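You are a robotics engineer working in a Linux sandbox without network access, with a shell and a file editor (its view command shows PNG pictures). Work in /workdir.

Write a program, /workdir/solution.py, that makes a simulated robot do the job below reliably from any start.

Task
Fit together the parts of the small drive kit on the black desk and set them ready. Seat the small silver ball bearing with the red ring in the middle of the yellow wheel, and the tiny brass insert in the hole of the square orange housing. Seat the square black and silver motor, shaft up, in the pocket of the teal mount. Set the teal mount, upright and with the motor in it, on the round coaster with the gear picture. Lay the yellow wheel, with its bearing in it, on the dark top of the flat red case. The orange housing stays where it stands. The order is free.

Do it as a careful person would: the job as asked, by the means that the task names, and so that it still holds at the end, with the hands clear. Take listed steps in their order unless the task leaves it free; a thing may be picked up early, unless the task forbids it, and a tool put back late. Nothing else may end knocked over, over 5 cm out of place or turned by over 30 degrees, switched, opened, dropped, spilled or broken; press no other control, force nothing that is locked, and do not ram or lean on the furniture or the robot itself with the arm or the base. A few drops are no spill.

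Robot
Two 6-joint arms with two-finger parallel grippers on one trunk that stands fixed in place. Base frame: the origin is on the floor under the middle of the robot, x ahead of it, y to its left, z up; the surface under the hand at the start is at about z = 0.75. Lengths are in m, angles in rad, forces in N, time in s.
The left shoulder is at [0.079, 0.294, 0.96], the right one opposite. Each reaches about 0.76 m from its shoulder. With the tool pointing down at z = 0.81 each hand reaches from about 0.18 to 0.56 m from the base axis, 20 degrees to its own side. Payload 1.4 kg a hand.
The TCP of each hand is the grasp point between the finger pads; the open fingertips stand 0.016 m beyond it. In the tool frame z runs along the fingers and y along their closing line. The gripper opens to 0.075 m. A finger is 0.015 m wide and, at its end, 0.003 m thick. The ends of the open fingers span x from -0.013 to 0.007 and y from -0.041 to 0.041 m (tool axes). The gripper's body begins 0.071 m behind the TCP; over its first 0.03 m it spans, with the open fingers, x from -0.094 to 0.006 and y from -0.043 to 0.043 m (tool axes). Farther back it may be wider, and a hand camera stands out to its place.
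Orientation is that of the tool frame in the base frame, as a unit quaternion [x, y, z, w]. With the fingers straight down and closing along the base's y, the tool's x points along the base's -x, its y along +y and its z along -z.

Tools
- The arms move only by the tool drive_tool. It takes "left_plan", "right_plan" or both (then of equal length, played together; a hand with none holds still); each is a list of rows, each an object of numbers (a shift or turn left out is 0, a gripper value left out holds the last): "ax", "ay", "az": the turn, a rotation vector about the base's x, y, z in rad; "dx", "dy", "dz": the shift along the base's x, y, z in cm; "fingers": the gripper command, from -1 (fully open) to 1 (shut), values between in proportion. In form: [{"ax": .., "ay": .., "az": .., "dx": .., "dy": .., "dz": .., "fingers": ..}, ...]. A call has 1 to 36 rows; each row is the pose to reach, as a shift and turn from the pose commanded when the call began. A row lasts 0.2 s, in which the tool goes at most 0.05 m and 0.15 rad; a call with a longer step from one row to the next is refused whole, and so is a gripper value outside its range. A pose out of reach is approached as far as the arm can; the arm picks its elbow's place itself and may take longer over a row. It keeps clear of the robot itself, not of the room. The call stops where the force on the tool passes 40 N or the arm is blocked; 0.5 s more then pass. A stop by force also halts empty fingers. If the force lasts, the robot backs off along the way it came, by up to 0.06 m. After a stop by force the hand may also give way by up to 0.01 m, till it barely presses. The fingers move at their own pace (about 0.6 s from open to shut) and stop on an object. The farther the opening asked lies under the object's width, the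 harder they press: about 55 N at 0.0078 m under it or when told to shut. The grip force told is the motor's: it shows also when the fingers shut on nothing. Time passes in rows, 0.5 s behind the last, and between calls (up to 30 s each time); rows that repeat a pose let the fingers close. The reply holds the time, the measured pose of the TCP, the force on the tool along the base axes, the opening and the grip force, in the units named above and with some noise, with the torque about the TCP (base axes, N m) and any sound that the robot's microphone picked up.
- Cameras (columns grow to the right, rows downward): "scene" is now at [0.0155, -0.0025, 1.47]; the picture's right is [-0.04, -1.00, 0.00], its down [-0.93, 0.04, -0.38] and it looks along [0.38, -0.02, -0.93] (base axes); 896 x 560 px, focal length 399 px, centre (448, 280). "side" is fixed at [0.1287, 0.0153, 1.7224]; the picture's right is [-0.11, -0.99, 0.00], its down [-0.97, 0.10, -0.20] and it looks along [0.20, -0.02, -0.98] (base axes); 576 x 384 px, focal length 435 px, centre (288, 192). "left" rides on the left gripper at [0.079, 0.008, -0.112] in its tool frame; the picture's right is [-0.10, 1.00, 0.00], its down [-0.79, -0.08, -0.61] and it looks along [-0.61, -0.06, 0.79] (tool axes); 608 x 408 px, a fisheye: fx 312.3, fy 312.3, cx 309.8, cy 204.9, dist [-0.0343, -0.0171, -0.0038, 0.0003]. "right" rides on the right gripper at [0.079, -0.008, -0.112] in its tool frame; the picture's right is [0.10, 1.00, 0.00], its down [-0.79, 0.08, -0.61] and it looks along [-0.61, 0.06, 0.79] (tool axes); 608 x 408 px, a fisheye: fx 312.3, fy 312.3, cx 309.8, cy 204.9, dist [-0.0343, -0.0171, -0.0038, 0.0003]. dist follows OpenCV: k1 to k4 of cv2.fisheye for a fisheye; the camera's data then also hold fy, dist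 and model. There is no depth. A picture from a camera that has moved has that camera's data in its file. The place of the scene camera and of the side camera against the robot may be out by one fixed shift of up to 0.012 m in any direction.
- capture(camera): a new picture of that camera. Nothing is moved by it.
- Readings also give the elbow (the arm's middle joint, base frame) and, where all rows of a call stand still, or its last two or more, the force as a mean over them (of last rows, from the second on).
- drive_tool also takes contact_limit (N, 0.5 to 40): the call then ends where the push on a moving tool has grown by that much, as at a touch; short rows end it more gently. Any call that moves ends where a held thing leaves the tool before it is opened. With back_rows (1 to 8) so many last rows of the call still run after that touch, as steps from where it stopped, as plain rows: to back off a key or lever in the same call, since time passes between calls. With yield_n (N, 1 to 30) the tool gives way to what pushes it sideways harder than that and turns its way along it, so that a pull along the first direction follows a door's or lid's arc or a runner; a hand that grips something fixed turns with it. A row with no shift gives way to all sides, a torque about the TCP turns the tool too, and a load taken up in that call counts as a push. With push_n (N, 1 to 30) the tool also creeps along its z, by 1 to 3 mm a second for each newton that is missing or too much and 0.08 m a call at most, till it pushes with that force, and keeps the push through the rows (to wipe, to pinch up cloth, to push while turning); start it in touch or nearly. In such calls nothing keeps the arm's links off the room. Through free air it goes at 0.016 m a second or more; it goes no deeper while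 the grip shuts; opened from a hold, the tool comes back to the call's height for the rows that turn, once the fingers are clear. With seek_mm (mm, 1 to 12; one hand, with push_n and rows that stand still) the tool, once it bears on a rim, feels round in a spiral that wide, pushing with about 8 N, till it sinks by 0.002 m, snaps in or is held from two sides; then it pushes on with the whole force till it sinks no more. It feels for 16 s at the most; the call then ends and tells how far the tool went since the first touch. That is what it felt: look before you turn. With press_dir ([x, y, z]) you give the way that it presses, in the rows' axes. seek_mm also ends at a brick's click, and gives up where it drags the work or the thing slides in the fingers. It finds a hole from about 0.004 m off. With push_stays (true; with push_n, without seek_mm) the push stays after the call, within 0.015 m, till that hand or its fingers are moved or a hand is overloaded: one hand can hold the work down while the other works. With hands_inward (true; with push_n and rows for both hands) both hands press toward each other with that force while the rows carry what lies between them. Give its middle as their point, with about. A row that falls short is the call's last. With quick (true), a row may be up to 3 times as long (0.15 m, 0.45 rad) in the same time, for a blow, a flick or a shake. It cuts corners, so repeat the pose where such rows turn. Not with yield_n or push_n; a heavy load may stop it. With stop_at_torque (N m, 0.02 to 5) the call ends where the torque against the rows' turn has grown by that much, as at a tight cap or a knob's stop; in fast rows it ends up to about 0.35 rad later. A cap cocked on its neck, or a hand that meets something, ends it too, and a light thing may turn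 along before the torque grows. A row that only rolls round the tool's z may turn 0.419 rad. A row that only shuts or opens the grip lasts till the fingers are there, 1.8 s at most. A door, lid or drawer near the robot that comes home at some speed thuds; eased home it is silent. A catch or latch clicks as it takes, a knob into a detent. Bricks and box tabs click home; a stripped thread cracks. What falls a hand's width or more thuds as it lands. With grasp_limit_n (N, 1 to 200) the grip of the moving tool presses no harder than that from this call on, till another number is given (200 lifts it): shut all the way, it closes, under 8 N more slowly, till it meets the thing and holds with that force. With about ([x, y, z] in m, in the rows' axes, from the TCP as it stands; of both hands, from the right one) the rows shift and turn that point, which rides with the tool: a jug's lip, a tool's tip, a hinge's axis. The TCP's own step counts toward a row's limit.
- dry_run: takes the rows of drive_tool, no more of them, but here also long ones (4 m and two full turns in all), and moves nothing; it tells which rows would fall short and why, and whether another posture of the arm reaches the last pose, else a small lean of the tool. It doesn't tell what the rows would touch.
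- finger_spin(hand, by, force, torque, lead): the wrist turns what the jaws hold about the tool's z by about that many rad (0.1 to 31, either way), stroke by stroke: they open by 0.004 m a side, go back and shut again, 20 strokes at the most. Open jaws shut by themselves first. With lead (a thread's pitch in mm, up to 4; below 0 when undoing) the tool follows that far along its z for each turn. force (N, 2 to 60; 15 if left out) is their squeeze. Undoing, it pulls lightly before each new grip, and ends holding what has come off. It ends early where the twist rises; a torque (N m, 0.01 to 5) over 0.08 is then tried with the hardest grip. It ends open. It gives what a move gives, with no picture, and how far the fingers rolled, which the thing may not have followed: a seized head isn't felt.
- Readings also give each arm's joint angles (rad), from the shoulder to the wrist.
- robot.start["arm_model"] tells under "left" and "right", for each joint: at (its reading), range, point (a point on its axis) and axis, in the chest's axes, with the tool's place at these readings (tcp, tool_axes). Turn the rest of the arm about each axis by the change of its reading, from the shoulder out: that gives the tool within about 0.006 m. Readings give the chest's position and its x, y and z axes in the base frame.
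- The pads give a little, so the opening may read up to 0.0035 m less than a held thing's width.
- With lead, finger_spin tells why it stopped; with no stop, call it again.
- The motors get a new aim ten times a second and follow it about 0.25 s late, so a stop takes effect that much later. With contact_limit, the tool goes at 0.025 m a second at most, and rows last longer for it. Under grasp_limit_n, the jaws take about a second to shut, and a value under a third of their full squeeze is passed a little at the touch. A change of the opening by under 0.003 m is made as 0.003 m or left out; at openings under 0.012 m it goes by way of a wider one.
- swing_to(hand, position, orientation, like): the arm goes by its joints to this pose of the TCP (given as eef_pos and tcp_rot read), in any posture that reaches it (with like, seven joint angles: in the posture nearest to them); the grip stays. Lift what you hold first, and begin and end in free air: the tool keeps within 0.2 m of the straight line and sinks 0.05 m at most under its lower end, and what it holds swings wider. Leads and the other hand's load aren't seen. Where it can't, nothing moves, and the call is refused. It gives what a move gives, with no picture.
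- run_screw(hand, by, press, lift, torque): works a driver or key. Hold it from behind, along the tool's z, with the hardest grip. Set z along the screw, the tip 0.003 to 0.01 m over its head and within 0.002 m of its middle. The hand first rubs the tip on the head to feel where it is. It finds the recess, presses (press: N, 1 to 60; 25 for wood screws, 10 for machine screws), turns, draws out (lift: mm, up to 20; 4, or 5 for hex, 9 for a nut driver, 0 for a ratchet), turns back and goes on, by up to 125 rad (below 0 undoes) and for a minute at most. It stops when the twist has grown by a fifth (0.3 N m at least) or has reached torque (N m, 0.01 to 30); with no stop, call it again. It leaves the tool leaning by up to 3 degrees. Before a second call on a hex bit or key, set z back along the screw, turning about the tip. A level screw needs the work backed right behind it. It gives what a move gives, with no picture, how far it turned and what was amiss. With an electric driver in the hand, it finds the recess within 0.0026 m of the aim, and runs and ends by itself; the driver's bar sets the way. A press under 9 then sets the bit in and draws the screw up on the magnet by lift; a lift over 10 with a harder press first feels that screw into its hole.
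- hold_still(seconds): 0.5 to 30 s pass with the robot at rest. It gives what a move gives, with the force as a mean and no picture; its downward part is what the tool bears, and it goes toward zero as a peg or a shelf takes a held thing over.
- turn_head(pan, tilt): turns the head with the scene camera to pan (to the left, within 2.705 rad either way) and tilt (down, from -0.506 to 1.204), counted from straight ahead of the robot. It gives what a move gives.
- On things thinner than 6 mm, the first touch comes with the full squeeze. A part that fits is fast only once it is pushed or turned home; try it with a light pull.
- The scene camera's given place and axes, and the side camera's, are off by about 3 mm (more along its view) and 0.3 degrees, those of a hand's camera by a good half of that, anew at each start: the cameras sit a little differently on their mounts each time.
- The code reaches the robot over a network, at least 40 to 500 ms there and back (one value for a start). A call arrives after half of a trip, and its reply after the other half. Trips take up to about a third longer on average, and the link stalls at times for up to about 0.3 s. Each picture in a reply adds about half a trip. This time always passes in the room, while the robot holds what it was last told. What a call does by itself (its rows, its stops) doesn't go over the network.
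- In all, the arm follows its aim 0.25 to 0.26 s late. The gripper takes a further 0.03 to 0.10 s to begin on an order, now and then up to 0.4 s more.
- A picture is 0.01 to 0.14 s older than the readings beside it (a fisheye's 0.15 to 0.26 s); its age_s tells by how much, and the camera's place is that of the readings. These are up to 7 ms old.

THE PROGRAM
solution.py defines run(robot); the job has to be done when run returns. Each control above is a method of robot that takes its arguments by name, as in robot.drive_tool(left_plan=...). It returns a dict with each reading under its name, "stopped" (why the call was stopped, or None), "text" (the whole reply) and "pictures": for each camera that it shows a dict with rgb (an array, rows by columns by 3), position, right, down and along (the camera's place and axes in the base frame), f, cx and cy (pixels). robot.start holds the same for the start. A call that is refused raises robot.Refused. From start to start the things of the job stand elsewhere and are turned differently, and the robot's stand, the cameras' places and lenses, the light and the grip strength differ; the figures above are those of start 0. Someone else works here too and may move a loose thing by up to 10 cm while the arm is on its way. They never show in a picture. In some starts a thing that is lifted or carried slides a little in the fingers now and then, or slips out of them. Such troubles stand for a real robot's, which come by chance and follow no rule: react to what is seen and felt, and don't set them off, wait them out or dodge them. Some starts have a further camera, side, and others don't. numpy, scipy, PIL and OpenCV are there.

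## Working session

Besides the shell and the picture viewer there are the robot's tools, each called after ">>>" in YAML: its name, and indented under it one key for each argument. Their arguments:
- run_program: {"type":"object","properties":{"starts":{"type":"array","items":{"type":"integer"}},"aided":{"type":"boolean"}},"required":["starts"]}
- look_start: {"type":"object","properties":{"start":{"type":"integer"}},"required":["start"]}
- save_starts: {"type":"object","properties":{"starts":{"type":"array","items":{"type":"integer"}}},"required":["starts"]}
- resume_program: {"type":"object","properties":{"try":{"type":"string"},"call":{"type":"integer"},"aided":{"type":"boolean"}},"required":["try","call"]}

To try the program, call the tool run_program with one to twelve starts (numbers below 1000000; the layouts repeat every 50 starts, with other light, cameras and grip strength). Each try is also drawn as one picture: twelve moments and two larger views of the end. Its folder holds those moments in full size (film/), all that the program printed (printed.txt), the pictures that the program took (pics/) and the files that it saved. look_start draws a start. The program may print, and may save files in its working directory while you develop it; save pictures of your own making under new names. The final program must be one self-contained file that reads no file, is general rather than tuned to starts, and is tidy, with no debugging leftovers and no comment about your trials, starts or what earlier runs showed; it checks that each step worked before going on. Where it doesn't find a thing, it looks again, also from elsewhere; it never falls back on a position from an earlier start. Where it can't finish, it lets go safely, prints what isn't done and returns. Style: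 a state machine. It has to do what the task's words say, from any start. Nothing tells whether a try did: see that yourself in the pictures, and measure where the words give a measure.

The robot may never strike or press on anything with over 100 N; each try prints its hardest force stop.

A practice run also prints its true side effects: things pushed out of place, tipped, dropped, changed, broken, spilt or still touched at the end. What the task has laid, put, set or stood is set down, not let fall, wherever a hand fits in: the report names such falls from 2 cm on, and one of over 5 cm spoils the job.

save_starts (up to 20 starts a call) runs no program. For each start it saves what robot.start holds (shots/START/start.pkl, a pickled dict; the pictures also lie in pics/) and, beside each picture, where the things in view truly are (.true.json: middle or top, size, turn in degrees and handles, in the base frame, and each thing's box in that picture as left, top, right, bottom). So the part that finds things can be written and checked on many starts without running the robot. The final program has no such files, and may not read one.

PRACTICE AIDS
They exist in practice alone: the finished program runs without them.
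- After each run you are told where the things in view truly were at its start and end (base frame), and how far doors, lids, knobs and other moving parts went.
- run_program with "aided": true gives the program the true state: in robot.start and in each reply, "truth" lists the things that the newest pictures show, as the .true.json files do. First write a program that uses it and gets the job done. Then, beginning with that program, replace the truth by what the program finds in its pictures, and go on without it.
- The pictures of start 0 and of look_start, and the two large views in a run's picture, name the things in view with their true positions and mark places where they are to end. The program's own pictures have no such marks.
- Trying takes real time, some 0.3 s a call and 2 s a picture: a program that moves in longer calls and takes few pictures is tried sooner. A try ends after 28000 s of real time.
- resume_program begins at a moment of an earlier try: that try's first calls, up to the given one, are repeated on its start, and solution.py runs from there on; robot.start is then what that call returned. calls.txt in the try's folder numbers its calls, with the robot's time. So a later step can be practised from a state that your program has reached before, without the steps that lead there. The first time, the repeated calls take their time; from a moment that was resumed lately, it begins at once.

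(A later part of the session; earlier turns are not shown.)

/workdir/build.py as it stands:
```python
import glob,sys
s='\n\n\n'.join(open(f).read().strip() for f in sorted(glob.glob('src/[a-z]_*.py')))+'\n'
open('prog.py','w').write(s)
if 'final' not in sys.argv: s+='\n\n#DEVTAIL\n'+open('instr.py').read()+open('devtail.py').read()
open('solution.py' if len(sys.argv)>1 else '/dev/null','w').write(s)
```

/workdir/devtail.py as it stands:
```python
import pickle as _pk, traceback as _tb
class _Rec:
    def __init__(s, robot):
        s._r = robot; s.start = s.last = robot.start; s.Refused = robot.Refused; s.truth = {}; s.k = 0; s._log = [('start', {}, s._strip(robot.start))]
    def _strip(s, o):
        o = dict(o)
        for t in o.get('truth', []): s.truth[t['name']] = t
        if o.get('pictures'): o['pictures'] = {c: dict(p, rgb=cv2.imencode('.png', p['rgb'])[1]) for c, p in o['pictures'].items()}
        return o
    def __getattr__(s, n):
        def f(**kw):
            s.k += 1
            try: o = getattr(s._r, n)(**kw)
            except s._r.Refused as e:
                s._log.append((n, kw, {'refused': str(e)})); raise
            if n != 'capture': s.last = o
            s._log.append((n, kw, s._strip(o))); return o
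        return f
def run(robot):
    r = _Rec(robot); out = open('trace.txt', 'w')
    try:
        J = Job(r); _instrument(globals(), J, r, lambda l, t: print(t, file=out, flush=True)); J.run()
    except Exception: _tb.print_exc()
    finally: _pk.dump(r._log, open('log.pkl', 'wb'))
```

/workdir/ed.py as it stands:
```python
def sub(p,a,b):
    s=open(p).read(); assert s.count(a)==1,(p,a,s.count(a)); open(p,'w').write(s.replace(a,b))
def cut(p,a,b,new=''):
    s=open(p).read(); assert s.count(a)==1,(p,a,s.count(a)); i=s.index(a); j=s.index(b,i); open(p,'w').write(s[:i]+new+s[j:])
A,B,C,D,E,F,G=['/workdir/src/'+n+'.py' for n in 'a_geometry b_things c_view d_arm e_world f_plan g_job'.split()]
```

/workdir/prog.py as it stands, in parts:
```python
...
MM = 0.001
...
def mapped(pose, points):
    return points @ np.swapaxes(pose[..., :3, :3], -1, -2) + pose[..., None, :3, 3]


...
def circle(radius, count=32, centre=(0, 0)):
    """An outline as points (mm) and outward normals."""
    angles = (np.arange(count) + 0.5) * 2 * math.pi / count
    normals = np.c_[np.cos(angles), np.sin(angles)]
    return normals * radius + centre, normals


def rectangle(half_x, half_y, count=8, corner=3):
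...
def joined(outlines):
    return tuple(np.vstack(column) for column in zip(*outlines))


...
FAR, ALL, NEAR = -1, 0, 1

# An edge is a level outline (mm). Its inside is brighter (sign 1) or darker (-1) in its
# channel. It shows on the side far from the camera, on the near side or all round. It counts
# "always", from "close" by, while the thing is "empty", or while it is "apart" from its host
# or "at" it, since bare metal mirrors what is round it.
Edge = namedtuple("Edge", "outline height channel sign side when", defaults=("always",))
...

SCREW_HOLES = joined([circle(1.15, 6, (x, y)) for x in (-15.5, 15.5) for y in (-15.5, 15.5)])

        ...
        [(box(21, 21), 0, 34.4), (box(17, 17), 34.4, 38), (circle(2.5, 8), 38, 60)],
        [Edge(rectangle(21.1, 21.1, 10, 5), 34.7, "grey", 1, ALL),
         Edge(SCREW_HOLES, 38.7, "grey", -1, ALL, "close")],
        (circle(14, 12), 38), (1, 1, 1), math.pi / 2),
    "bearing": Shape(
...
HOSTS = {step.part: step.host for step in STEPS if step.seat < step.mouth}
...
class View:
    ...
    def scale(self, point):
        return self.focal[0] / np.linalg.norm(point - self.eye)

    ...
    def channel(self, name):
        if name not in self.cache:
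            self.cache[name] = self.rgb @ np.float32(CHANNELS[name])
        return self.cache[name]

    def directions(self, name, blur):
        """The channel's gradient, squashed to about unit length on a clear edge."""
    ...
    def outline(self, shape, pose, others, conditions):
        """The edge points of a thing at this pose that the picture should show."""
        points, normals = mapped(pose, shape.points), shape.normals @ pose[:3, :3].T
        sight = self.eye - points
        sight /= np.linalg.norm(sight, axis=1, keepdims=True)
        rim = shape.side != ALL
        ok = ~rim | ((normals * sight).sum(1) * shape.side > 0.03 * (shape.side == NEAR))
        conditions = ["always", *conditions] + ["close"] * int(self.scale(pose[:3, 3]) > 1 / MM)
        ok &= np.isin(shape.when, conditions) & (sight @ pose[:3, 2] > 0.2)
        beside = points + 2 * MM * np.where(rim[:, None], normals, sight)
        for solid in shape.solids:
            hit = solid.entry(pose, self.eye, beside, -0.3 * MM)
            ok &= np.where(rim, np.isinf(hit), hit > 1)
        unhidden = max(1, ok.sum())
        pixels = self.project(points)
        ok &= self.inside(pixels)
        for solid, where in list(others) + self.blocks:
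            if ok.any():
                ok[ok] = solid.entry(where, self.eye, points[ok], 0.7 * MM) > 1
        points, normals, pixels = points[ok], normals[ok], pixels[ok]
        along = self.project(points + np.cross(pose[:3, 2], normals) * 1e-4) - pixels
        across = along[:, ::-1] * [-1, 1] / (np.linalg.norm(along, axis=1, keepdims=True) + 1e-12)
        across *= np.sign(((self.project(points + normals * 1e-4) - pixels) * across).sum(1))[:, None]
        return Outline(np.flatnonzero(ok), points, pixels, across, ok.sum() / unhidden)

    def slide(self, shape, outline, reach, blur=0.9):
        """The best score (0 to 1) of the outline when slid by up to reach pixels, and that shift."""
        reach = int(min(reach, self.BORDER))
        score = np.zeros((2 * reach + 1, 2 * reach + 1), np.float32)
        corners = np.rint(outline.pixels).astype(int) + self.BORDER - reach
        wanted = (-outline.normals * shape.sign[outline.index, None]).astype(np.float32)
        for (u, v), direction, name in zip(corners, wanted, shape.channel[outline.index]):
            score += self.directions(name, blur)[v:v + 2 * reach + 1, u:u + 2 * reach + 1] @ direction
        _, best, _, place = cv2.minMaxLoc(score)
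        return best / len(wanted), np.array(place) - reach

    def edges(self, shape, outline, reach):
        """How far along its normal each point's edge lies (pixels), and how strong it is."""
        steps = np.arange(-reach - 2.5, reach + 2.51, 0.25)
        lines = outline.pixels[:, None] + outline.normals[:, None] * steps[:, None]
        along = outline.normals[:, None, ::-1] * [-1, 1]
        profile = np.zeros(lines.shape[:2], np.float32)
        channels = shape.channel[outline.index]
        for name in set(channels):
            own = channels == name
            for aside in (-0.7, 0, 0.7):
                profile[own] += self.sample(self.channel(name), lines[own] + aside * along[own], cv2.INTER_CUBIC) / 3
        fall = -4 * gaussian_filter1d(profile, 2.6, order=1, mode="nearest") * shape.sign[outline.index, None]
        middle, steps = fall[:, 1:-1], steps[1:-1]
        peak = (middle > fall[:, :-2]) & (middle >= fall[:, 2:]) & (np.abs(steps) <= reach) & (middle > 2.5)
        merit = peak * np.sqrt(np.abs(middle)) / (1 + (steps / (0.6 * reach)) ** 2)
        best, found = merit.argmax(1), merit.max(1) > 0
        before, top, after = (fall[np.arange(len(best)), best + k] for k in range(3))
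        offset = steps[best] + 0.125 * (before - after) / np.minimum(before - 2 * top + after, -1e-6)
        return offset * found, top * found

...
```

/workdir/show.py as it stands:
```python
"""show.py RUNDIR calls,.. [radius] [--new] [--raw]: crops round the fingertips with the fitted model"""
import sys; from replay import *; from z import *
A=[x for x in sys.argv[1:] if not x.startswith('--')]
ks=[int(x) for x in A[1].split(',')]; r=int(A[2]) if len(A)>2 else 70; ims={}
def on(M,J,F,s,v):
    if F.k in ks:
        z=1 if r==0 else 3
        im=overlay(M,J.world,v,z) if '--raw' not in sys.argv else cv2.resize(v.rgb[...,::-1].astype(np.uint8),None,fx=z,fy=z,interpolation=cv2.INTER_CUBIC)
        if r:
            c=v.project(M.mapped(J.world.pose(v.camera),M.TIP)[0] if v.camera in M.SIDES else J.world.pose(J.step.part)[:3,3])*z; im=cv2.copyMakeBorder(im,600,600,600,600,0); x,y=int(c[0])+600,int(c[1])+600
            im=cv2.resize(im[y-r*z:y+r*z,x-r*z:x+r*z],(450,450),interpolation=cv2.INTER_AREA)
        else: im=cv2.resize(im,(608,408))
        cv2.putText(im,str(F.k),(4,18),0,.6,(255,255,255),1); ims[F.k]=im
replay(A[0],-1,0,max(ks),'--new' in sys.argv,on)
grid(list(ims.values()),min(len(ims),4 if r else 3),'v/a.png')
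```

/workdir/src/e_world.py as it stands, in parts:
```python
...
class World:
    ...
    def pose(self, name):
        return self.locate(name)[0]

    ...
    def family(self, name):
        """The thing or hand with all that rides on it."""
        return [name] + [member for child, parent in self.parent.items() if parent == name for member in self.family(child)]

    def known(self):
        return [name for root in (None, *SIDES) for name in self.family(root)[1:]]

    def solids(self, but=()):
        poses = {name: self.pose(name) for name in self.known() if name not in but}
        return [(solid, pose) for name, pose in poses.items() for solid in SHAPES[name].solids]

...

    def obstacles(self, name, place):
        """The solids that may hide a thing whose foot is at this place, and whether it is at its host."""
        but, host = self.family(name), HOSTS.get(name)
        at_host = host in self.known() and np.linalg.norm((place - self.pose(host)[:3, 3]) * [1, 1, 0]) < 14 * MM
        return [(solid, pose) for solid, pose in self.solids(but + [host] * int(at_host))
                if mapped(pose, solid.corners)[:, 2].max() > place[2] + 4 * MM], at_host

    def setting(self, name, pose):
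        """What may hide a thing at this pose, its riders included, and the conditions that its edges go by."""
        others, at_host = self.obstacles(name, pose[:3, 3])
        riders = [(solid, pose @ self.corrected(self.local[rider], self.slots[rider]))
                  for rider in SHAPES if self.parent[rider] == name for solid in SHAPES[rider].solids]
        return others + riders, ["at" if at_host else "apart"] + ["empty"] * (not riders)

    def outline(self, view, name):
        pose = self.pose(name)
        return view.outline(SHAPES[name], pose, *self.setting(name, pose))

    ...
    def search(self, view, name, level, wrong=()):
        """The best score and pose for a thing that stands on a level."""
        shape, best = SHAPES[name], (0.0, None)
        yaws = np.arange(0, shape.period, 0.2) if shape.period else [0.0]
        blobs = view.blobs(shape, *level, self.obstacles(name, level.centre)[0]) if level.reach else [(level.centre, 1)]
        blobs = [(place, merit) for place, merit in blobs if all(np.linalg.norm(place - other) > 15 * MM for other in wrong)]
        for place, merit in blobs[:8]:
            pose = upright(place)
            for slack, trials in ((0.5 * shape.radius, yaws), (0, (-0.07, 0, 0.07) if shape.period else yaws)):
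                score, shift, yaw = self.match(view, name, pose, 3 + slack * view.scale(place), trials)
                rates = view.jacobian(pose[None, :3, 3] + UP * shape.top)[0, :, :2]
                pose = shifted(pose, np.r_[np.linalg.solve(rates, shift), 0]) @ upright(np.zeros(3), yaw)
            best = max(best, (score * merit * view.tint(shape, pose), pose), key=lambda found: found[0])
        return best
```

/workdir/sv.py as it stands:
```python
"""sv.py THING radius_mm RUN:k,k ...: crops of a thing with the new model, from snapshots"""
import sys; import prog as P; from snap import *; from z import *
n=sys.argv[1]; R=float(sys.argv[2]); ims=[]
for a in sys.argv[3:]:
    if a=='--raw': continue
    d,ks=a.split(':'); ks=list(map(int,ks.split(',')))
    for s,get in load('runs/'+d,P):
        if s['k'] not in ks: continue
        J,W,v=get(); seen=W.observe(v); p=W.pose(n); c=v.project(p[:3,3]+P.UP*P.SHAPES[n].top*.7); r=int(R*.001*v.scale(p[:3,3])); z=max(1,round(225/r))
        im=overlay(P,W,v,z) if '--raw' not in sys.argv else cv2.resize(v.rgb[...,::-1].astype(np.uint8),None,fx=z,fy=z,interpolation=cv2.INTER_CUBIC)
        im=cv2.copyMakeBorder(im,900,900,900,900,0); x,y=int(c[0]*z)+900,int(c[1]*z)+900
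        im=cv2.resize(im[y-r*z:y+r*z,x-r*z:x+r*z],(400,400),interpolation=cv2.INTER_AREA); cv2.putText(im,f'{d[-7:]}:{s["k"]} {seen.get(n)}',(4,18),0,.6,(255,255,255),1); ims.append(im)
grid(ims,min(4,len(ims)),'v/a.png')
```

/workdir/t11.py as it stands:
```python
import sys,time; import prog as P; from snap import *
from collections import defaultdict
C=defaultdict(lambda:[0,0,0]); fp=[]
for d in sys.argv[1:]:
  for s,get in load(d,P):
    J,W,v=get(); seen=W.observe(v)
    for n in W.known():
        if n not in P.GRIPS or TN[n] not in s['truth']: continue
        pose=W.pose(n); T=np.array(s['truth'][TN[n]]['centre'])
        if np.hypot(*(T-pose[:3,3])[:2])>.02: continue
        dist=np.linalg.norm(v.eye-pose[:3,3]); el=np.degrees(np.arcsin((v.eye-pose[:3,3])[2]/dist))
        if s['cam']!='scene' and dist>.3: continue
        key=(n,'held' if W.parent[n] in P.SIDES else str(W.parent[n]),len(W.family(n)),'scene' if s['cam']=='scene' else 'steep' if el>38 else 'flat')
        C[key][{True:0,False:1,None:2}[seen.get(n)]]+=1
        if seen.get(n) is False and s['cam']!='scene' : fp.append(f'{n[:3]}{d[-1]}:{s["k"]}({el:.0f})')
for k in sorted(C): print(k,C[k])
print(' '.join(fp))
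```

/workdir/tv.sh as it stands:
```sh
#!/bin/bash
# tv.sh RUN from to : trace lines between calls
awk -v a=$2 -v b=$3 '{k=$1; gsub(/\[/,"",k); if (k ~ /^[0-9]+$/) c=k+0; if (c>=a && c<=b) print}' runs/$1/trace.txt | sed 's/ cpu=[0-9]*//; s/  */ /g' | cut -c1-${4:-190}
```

View /workdir/v/a.png

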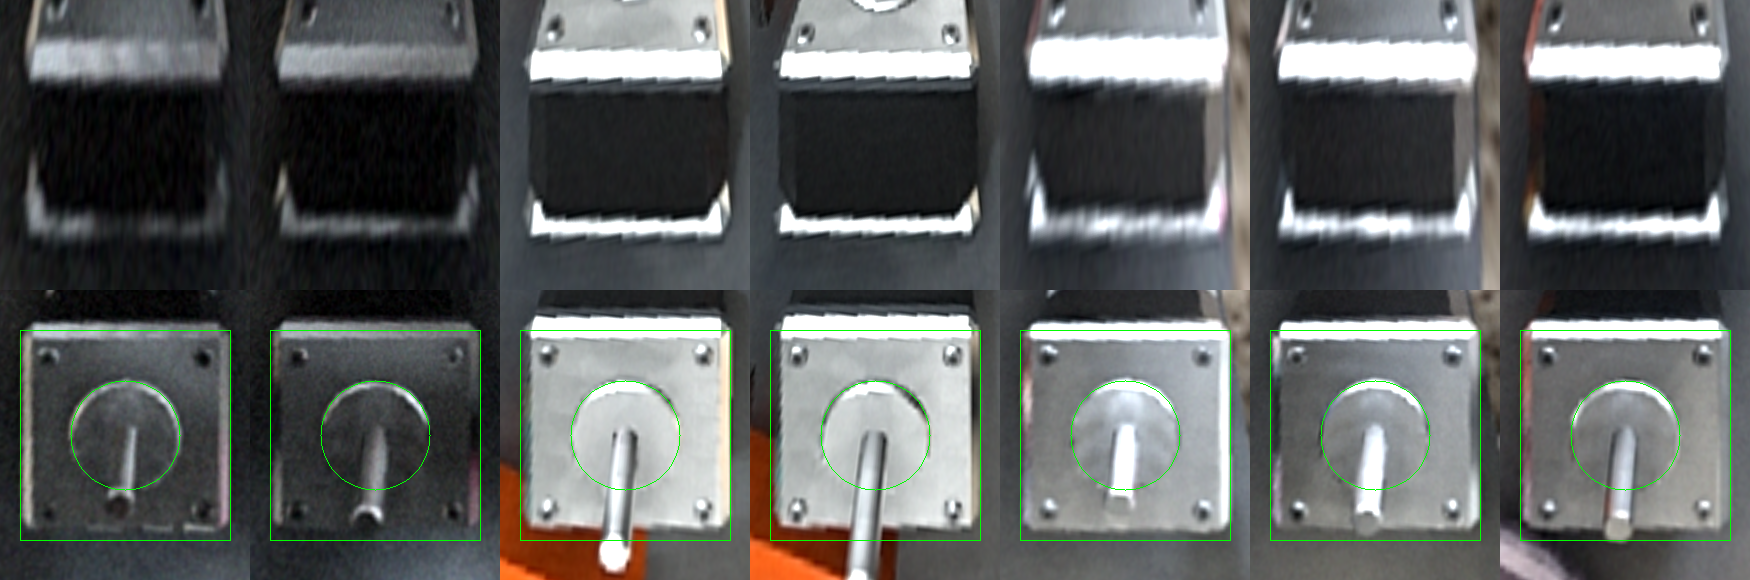

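```bash
cd /workdir && export OMP_NUM_THREADS=1 OPENBLAS_NUM_THREADS=1 && cat > p4.py <<'EOF'
from ed import *
cut(B,'        [Edge(rectangle(21.1, 21.1, 10, 5), 34.7, "grey", 1, ALL),','        (circle(14, 12), 38)','''        [Edge(MOTOR_SIDES, 34.7, "grey", 1, ALL, "afar"), Edge(MOTOR_SIDES, 34.7, "grey", 1, NEAR, "close"),
         Edge(MOTOR_SIDES, 6.7, "grey", -1, NEAR, "close"), Edge(MOTOR_SIDES, 2.6, "grey", 1, NEAR, "close"),
         Edge(circle(11, 28), 38, "grey", 1, NEAR, "close"), Edge(SCREW_HOLES, 38.7, "grey", -1, ALL, "close")],
''')
sub(B,'SCREW_HOLES = joined([circle(1.15, 6,','MOTOR_SIDES = rectangle(21.1, 21.1, 10, 5)\nSCREW_HOLES = joined([circle(1.15, 5,')
sub(B,'''# "always", from "close" by, while the thing is "empty", or while it is "apart" from its host
# or "at" it, since bare metal mirrors what is round it.''','''# "always", from "close" by or from "afar", while the thing is "empty", or while it is "apart"
# from its host or "at" it, since bare metal mirrors what is round it.''')
sub(C,'''        ok = ~rim | ((normals * sight).sum(1) * shape.side > 0.03 * (shape.side == NEAR))
        conditions = ["always", *conditions] + ["close"] * int(self.scale(pose[:3, 3]) > 1 / MM)
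''','''        ok = ~rim | ((normals * sight).sum(1) * shape.side > 0.15 * (shape.side == NEAR))
        conditions = ["always", "close" if self.scale(pose[:3, 3]) > 1 / MM else "afar", *conditions]
''')
sub(C,"np.where(rim, np.isinf(hit), hit > 1)","np.where(shape.side == FAR, np.isinf(hit), hit > 1)")
EOF
python p4.py && python build.py && cat > r11.sh <<'EOF'
(timeout 560 python t11.py runs/015_start{1,2,3} >/tmp/o1 2>&1 & timeout 560 python t11.py runs/015_start{4,5,7} > /tmp/o2 2>&1; wait); python - <<'EOP'
from collections import defaultdict
import numpy as np
C=defaultdict(lambda:np.zeros(3,int))
for f in ('/tmp/o1','/tmp/o2'):
    for l in open(f):
        if l[0]=='(': i=l.index(')')+1; C[l[:i]]+=eval(l[i:])
        else: print(' '.join(x for x in l.split() if int(x.split('(')[1][:-1])>28))
for k in sorted(C):
    if C[k][1]: print(k,C[k])
EOP
EOF
bash r11.sh; python sv.py motor 45 015_start2:182,186 015_start3:144,225 015_start5:286,366 015_start1:89,185
```

```text
mot1:138(65) mot1:181(46) mot1:183(46) mot1:185(46) mot1:189(45) mot1:191(45) mot1:193(45) mot1:202(46) ins1:202(49) bea1:202(29) mou2:126(61) mot2:182(52) mot2:184(52) mot2:186(52) mot2:198(51) mot2:202(31) mot2:233(50) mot2:236(44) mot2:238(39) mot2:245(32) mot2:247(32) mot2:249(33) mot2:253(33) mot2:255(32) mot2:259(40) mot2:262(40) ins3:91(44) ins3:105(42) mot3:162(62)
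mot4:21(50) mou4:23(41) whe4:23(42) mot4:23(49) bea4:23(50) mot4:33(49) mot4:43(50) mot4:48(50) mot4:187(51) mot4:190(45) mot4:192(38) mot4:195(32) mot4:197(32) mot4:199(32) mot4:203(32) mot4:205(32) mot4:210(38) mot4:213(39) mot5:21(31) mot5:286(63) mot5:288(63) mot5:290(63) mot5:293(63) mot5:306(30) mot5:341(48) mot5:344(41) mot5:346(36) mot5:352(29) mot5:364(48) mot5:366(50) mot5:369(48) mot5:372(41) mot5:374(35) mot5:381(29) mot5:392(48) mot5:394(49) mot5:397(47) mot5:400(42) mot5:402(36) mot5:408(29) mot5:422(34) mot5:425(35) ins7:122(30) mot7:157(66) mot7:159(63) mot7:183(56)
('bearing', 'None', 1, 'steep') [99  1 17]
('bearing', 'wheel', 1, 'flat') [59 26 20]
('bearing', 'wheel', 1, 'scene') [ 0 54  8]
('insert', 'housing', 1, 'flat') [ 43  29 131]
('insert', 'housing', 1, 'steep') [65  3 61]
('motor', 'None', 1, 'flat') [15  1  0]
('motor', 'None', 1, 'steep') [69  5  3]
('motor', 'held', 1, 'steep') [46  7  0]
('motor', 'mount', 1, 'flat') [ 0 42 27]
('motor', 'mount', 1, 'steep') [31 33  4]
('mount', 'None', 1, 'steep') [152   2  37]
('wheel', 'None', 1, 'steep') [164   1  52]
('wheel', 'case', 2, 'flat') [27  2  9]
('wheel', 'held', 2, 'flat') [28  2  0]
```

View /workdir/v/a.png

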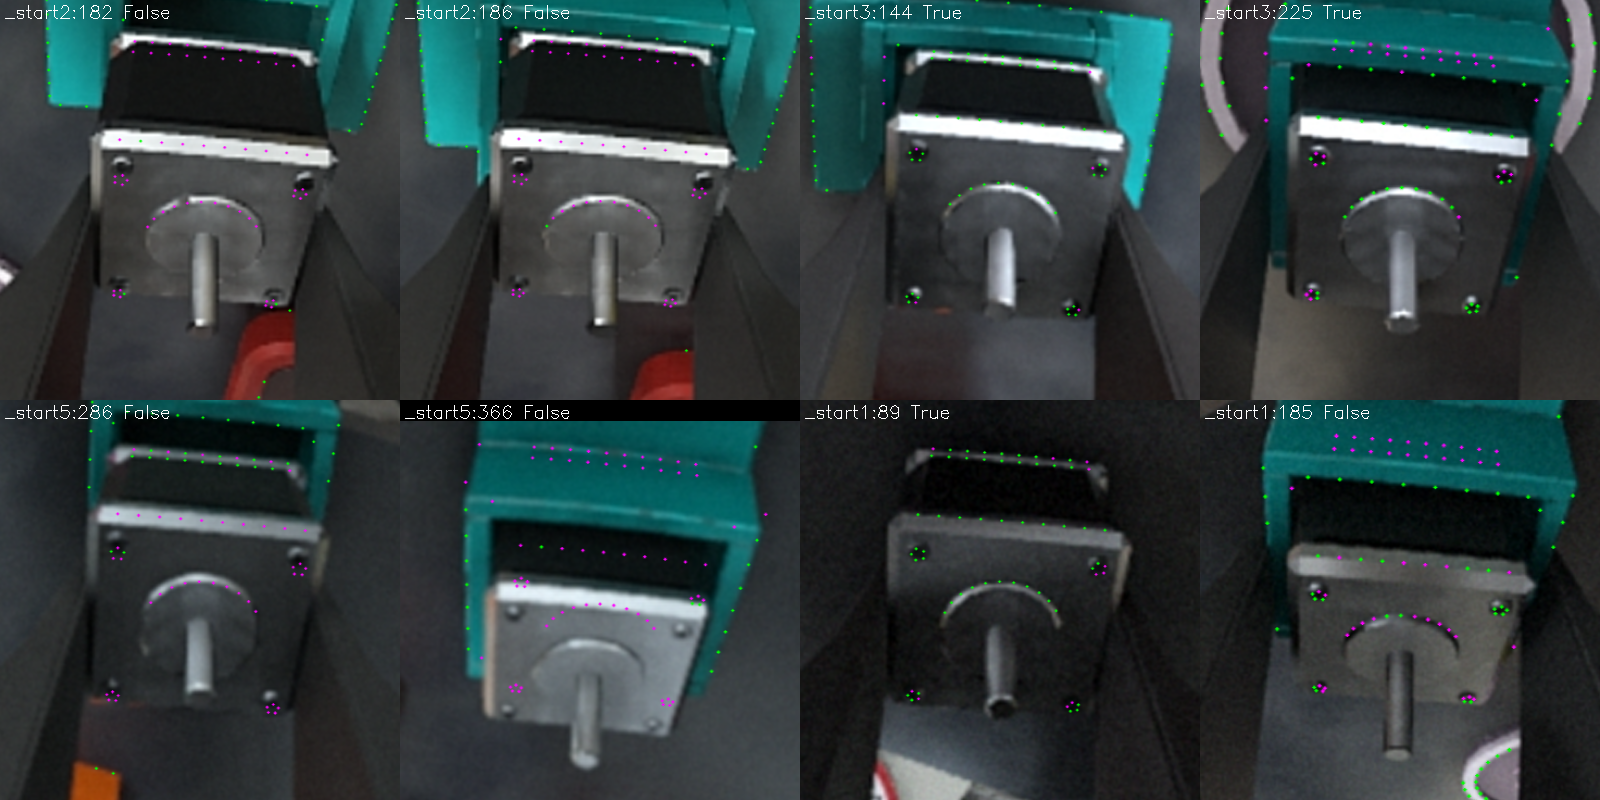

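```bash
cd /workdir && export OMP_NUM_THREADS=1 OPENBLAS_NUM_THREADS=1 && cat > p5.py <<'EOF'
from ed import *
cut(E,"    def obstacles(self, name, place):","        riders = [",'''    def obstacles(self, name, place):
        """The solids that may hide a thing whose foot is at this place."""
        return [(solid, pose) for solid, pose in self.solids(self.family(name))
                if mapped(pose, solid.corners)[:, 2].max() > place[2] + 4 * MM]

    def setting(self, name, pose):
        """What may hide a thing at this pose, its riders included, and the conditions that its edges go by."""
        at_host = HOSTS.get(name) in self.known() and np.hypot(*(pose - self.pose(HOSTS[name]))[:2, 3]) < 14 * MM
''')
sub(E,'return others + riders, [','return self.obstacles(name, pose[:3, 3]) + riders, [')
sub(E,"self.obstacles(name, level.centre)[0])","self.obstacles(name, level.centre))")
EOF
python p5.py && python build.py && sed -i 's/J,W,v=get(); seen=W.observe(v)/J,W,v=get(); [W.loosen(n,[.0004,.0004,0,0,0,.01]) for n in P.HOSTS if W.parent[n]==P.HOSTS[n]]; seen=W.observe(v)/' t11.py && bash r11.sh
```

```text
mot1:181(46) mot1:183(46) mot1:185(46) ins1:202(49) bea1:202(29) mou2:126(61) mot2:182(52) mot2:184(52) mot2:186(52) mot2:245(32) mot2:247(32) mot2:249(33) mot2:253(33) mot2:255(32) ins3:91(44) ins3:105(42)
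mot4:21(50) mou4:23(41) whe4:23(42) mot4:23(49) bea4:23(50) mot4:33(49) mot4:43(50) mot4:48(50) mot4:195(32) mot4:197(32) mot4:199(32) mot4:203(32) mot4:205(32) mot4:210(38) mot5:21(31) mot5:286(63) mot5:288(63) mot5:290(63) mot5:293(63) mot5:306(30) mot5:344(41) mot5:346(36) mot5:352(29) mot5:366(50) mot5:369(48) mot5:372(41) mot5:374(35) mot5:381(29) mot5:394(49) mot5:402(36) mot5:408(29) mot5:422(34) ins7:122(30)
('bearing', 'None', 1, 'steep') [99  1 17]
('bearing', 'wheel', 1, 'flat') [61 24 20]
('bearing', 'wheel', 1, 'scene') [ 0 54  8]
('insert', 'housing', 1, 'flat') [ 43  28 131]
('insert', 'housing', 1, 'steep') [65  3 61]
('motor', 'None', 1, 'flat') [15  1  0]
('motor', 'None', 1, 'steep') [69  5  3]
('motor', 'held', 1, 'steep') [46  7  0]
('motor', 'mount', 1, 'flat') [ 5 28 36]
('motor', 'mount', 1, 'steep') [53  9  6]
('mount', 'None', 1, 'steep') [152   2  37]
('wheel', 'None', 1, 'steep') [164   1  52]
('wheel', 'case', 2, 'flat') [27  2  9]
('wheel', 'held', 2, 'flat') [28  2  0]
```

```bash
cd /workdir && export OMP_NUM_THREADS=1 OPENBLAS_NUM_THREADS=1 && python sv.py motor 45 015_start1:181 015_start2:245,253 015_start4:33,195,210 015_start5:344,394; cp v/a.png v/b.png; python sv.py bearing 30 015_start1:154,202 015_start2:209,236 015_start4:165,213 015_start5:313,425
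```

```text
(no output)
```

View /workdir/v/b.png

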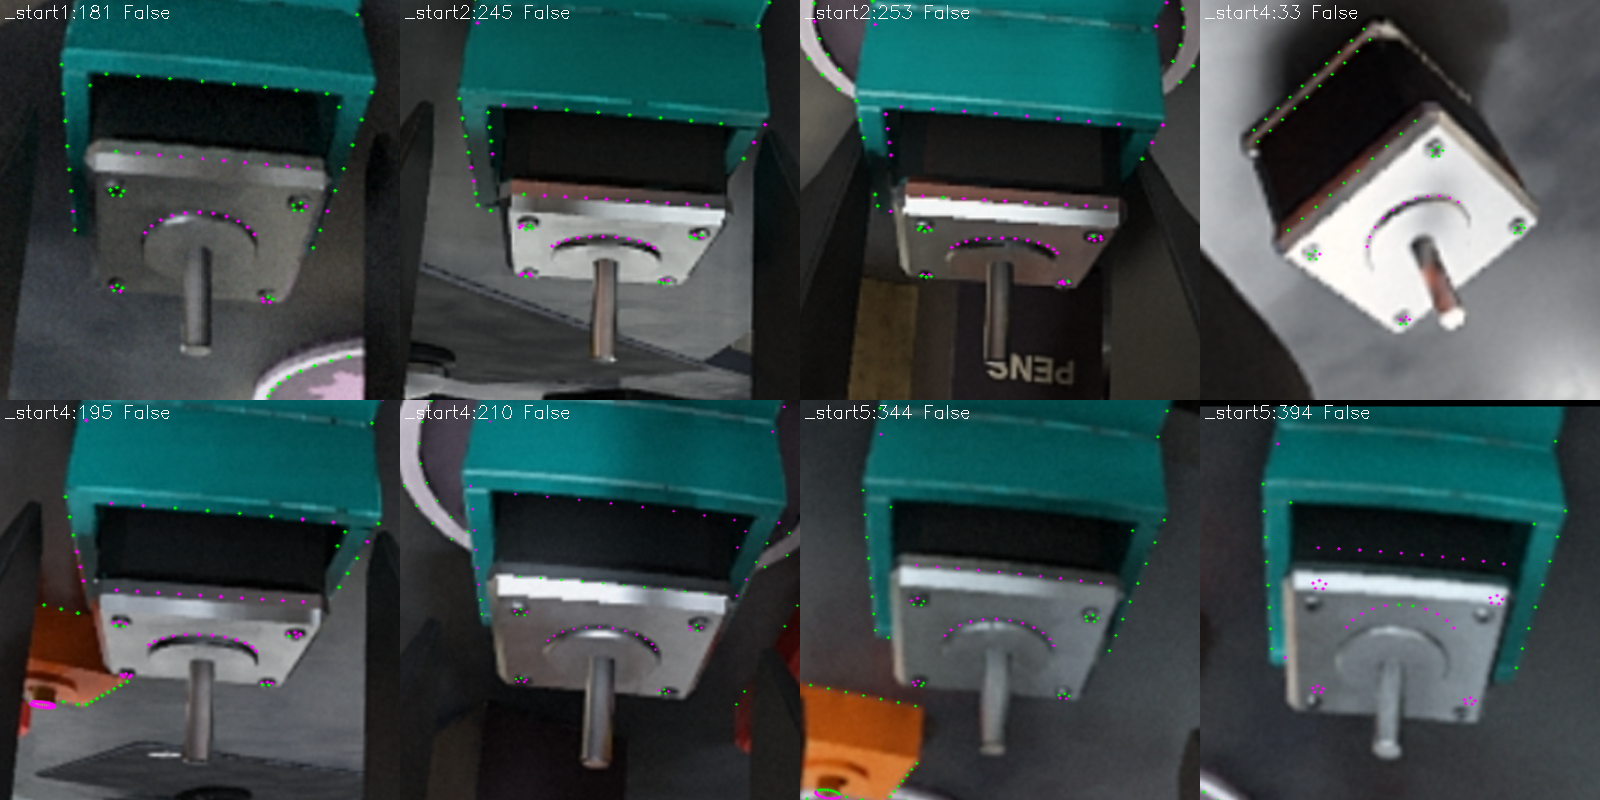

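View /workdir/v/a.png

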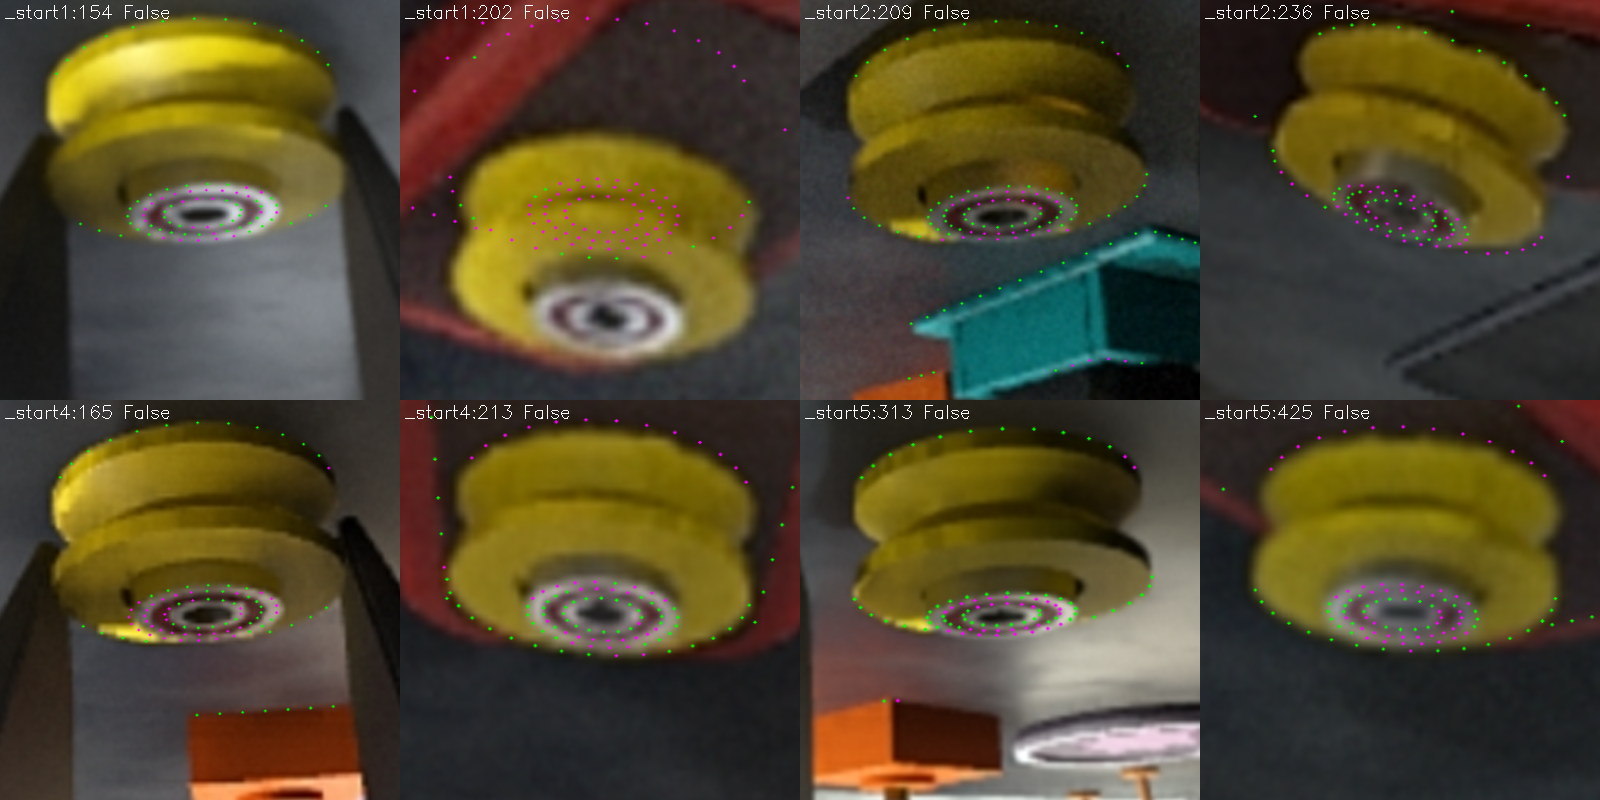

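```bash
cd /workdir && export OMP_NUM_THREADS=1 OPENBLAS_NUM_THREADS=1 && cat > p6.py <<'EOF'
from ed import *
sub(C,'''        wanted = (-outline.normals * shape.sign[outline.index, None]).astype(np.float32)
        for (u, v), direction, name in zip(corners, wanted, shape.channel[outline.index]):
            score += self.directions(name, blur)[v:v + 2 * reach + 1, u:u + 2 * reach + 1] @ direction
        _, best, _, place = cv2.minMaxLoc(score)
        return best / len(wanted), np.array(place) - reach
''','''        for (u, v), normal, k in zip(corners, outline.normals.astype(np.float32), outline.index):
            fall = self.directions(shape.channel[k], blur)[v:v + 2 * reach + 1, u:u + 2 * reach + 1] @ -normal
            score += fall * int(shape.sign[k]) if shape.sign[k] else np.abs(fall)
        _, best, _, place = cv2.minMaxLoc(score)
        return best / len(corners), np.array(place) - reach
''')
sub(C,'''        fall = -4 * gaussian_filter1d(profile, 2.6, order=1, mode="nearest") * shape.sign[outline.index, None]
''','''        fall, sign = -4 * gaussian_filter1d(profile, 2.6, order=1, mode="nearest"), shape.sign[outline.index, None]
        fall = np.where(sign, fall * sign, np.abs(fall))
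''')
sub(B,'Edge(MOTOR_SIDES, 34.7, "grey", 1, NEAR, "close")','Edge(MOTOR_SIDES, 34.7, "grey", 0, ALL, "close")')
sub(B,'Edge(circle(11, 28), 38, "grey", 1, NEAR, "close")','Edge(circle(11, 28), 38, "grey", 0, NEAR, "close")')
sub(B,"brighter (sign 1) or darker (-1) in its\n# channel.","brighter (sign 1), darker (-1) or either\n# (0) in its channel.")
EOF
python p6.py && python build.py && bash r11.sh
```

```text
mot1:202(46) ins1:202(49) bea1:202(29) mou2:126(61) mot2:182(52) mot2:184(52) mot2:186(52) ins3:91(44) ins3:105(42)
mou4:23(41) whe4:23(42) mot4:23(49) bea4:23(50) mot5:21(31) mot5:366(50) mot5:372(41) ins7:122(30)
('bearing', 'None', 1, 'steep') [99  1 17]
('bearing', 'wheel', 1, 'flat') [61 24 20]
('bearing', 'wheel', 1, 'scene') [ 0 54  8]
('insert', 'housing', 1, 'flat') [ 43  28 131]
('insert', 'housing', 1, 'steep') [65  3 61]
('motor', 'None', 1, 'flat') [15  1  0]
('motor', 'None', 1, 'steep') [73  1  3]
('motor', 'held', 1, 'steep') [50  3  0]
('motor', 'mount', 1, 'flat') [31  2 36]
('motor', 'mount', 1, 'steep') [60  3  5]
('mount', 'None', 1, 'steep') [152   2  37]
('wheel', 'None', 1, 'steep') [164   1  52]
('wheel', 'case', 2, 'flat') [27  2  9]
('wheel', 'held', 2, 'flat') [28  2  0]
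```

```bash
cd /workdir && export OMP_NUM_THREADS=1 OPENBLAS_NUM_THREADS=1 && ./tv.sh 015_start4 17 35; echo; ./tv.sh 015_start1 194 206; python show.py runs/015_start4 21,23,25 0; cp v/a.png v/b.png;  python show.py runs/015_start1 199,202,205 0; python - <<'EOF'
import cv2,numpy as np
a,b=cv2.imread('/workdir/v/b.png'),cv2.imread('/workdir/v/a.png'); w=max(a.shape[1],b.shape[1])
cv2.imwrite('/workdir/v/a.png',np.vstack([np.pad(x,((0,0),(0,w-x.shape[1]),(0,0))) for x in (a,b)]))
EOF
```

```text
 17 left mou whe bea | p-h [-148.8 102.8 11.9] lean [0.2 -0.0] in [1.9 -0.0 19.7] w 7.8 TRUE [-147.6 101.9 11.5]
 18 scene coa mou whe hou cas mot
 19 follow n4 err [-0.9 0.7 -1.1] went [-0.8 0.7 24.6] F[-0.2 -0.2 -2.2] w 7.8
 20 follow n33 err [0.9 -0.4 1.3] went [70.1 -154.3 0.7] F[-4.7 4.4 0.1] w 7.8
[20 t=41] align insert
 21 left coa mou whe hou mot bea ins | p-h [1.9 -9.6 37.0] lean [0.0 0.6] in [1.8 0.1 19.8] w 7.8 TRUE [2.7 -9.9 36.5]
 22 follow n3 err [-1.9 1.7 -6.2] went [6.1 -3.5 -10.9] F[3.3 -2.6 -1.0] w 7.8
 23 left !COA !MOU !WHE !HOU !MOT !BEA ins | p-h [-0.7 -3.3 26.7] lean [0.0 1.0] in [1.8 0.1 19.8] w 7.8 TRUE [1.4 2.8 33.5]
[23 t=43] miss_host insert
 search housing 0.50 [497.5 23.4 750.0] true [495.0 8.0 762.0]
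 23 left !COA !MOU !WHE hou !MOT !BEA ins | p-h [6.2 8.1 27.4] lean [0.2 1.0] in [1.8 0.1 19.8] w 7.8 TRUE [1.4 2.8 33.5]
[23 t=43] carry insert
 24 left coa mou whe !HOU mot bea ins | p-h [7.7 6.0 24.0] lean [0.2 1.5] in [1.8 0.1 19.8] w 7.8 TRUE [2.8 -7.1 23.5]
 25 scene mou
 26 follow n4 err [-3.3 1.5 -9.7] went [1.1 -2.0 3.4] F[2.9 -3.4 -1.5] w 7.8
 27 follow n4 err [1.7 -2.3 9.8] went [6.0 -4.1 20.9] F[-1.7 0.1 -0.1] w 7.8
 28 follow n4 err [-0.2 1.0 -4.9] went [-2.9 4.3 -16.2] F[2.1 -0.6 -0.7] w 7.8
 29 follow n3 err [-0.3 -1.2 3.2] went [-0.0 -2.8 9.7] F[4.2 -1.3 -1.6] w 7.8
 30 nudge [-0.0 -0.0 -4.8] went [-0.0 0.5 -6.0] F[-0.1 0.0 -1.5] w 7.8
 31 follow n10 err [2.7 -0.9 7.6] went [-1.2 13.5 8.8] F[-4.7 3.4 0.9] w 7.8
[31 t=57] align insert
 32 left coa mou whe !HOU mot bea ins | p-h [-2.0 3.3 46.7] lean [0.2 -0.9] in [1.8 0.1 19.8] w 7.8 TRUE [-6.4 -7.8 46.5]
[32 t=57] miss_host insert
 search housing 0.71 [500.3 11.4 750.0] true [494.0 10.0 762.0]
 32 left coa mou whe hou mot bea ins | p-h [-7.6 -7.7 46.8] lean [0.3 -0.9] in [1.8 0.1 19.9] w 7.8 TRUE [-6.4 -7.8 46.5]
[32 t=57] carry insert
 33 left coa mou whe hou mot bea ins | p-h [-7.6 -7.8 46.7] lean [0.3 -0.9] in [1.8 0.1 19.9] w 7.8 TRUE [-6.4 -7.8 46.5]
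 34 scene mou whe mot
 35 follow n3 err [0.1 -1.6 -0.4] went [-0.1 -1.5 -9.5] F[-0.6 0.5 1.2] w 7.8

 194 nudge [-0.0 -0.0 -6.0] went [0.2 0.5 -4.6] F[-0.6 -0.4 -0.9] w 55.0
 195 nudge [-0.0 -0.0 -4.3] went [-0.5 -0.0 -0.5] F[-4.3 -3.7 -0.2] w 55.0
 196 nudge [-0.0 -0.0 -3.8] went [0.5 0.4 0.0] F[0.0 1.3 4.6] w 55.0
 197 grip [68.0] went [2.9 1.8 -0.2] F[-5.5 -3.5 0.6] w 68.2
 198 follow n5 err [1.3 0.2 -2.4] went [1.4 0.3 17.6] F[0.1 -1.0 -1.4] w 68.2
[198 t=276] check mount
 199 right coa mou mot hou ins cas | p-h [3.1 -0.6 7.1] lean [-0.8 -0.6] yaw 30.4 tip-p [6.3 -0.6 27.6] TRUE [0.9 -0.5 7.5]
 200 follow n6 err [-0.2 -0.2 -7.0] went [0.2 -0.0 42.0] F[6.0 3.4 1.3] w 68.2
 201 follow n7 err [-0.2 -1.0 2.0] went [-69.3 66.4 1.8] F[0.3 -2.0 -2.1] w 75.0
 202 right !MOT !HOU !INS !CAS whe !BEA | p-h [3.1 -0.6 7.0] lean [-0.7 -0.6] yaw 30.3 tip-p [-25.4 90.2 65.0] TRUE [0.9 -0.5 7.5]
[202 t=281] survey mount
 203 follow n3 err [0.8 0.8 1.7] went [0.9 0.9 13.3] F[-2.3 -3.0 -0.5] w 75.0
 204 follow n17 err [2.3 0.2 4.1] went [-201.8 -448.3 134.4] F[3.3 -0.6 2.0] w 75.0
 205 scene coa mou mot hou ins cas whe !BEA
[205 t=288] choose mount
[205 t=288] report mount
The kit is fitted together and set ready.
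```

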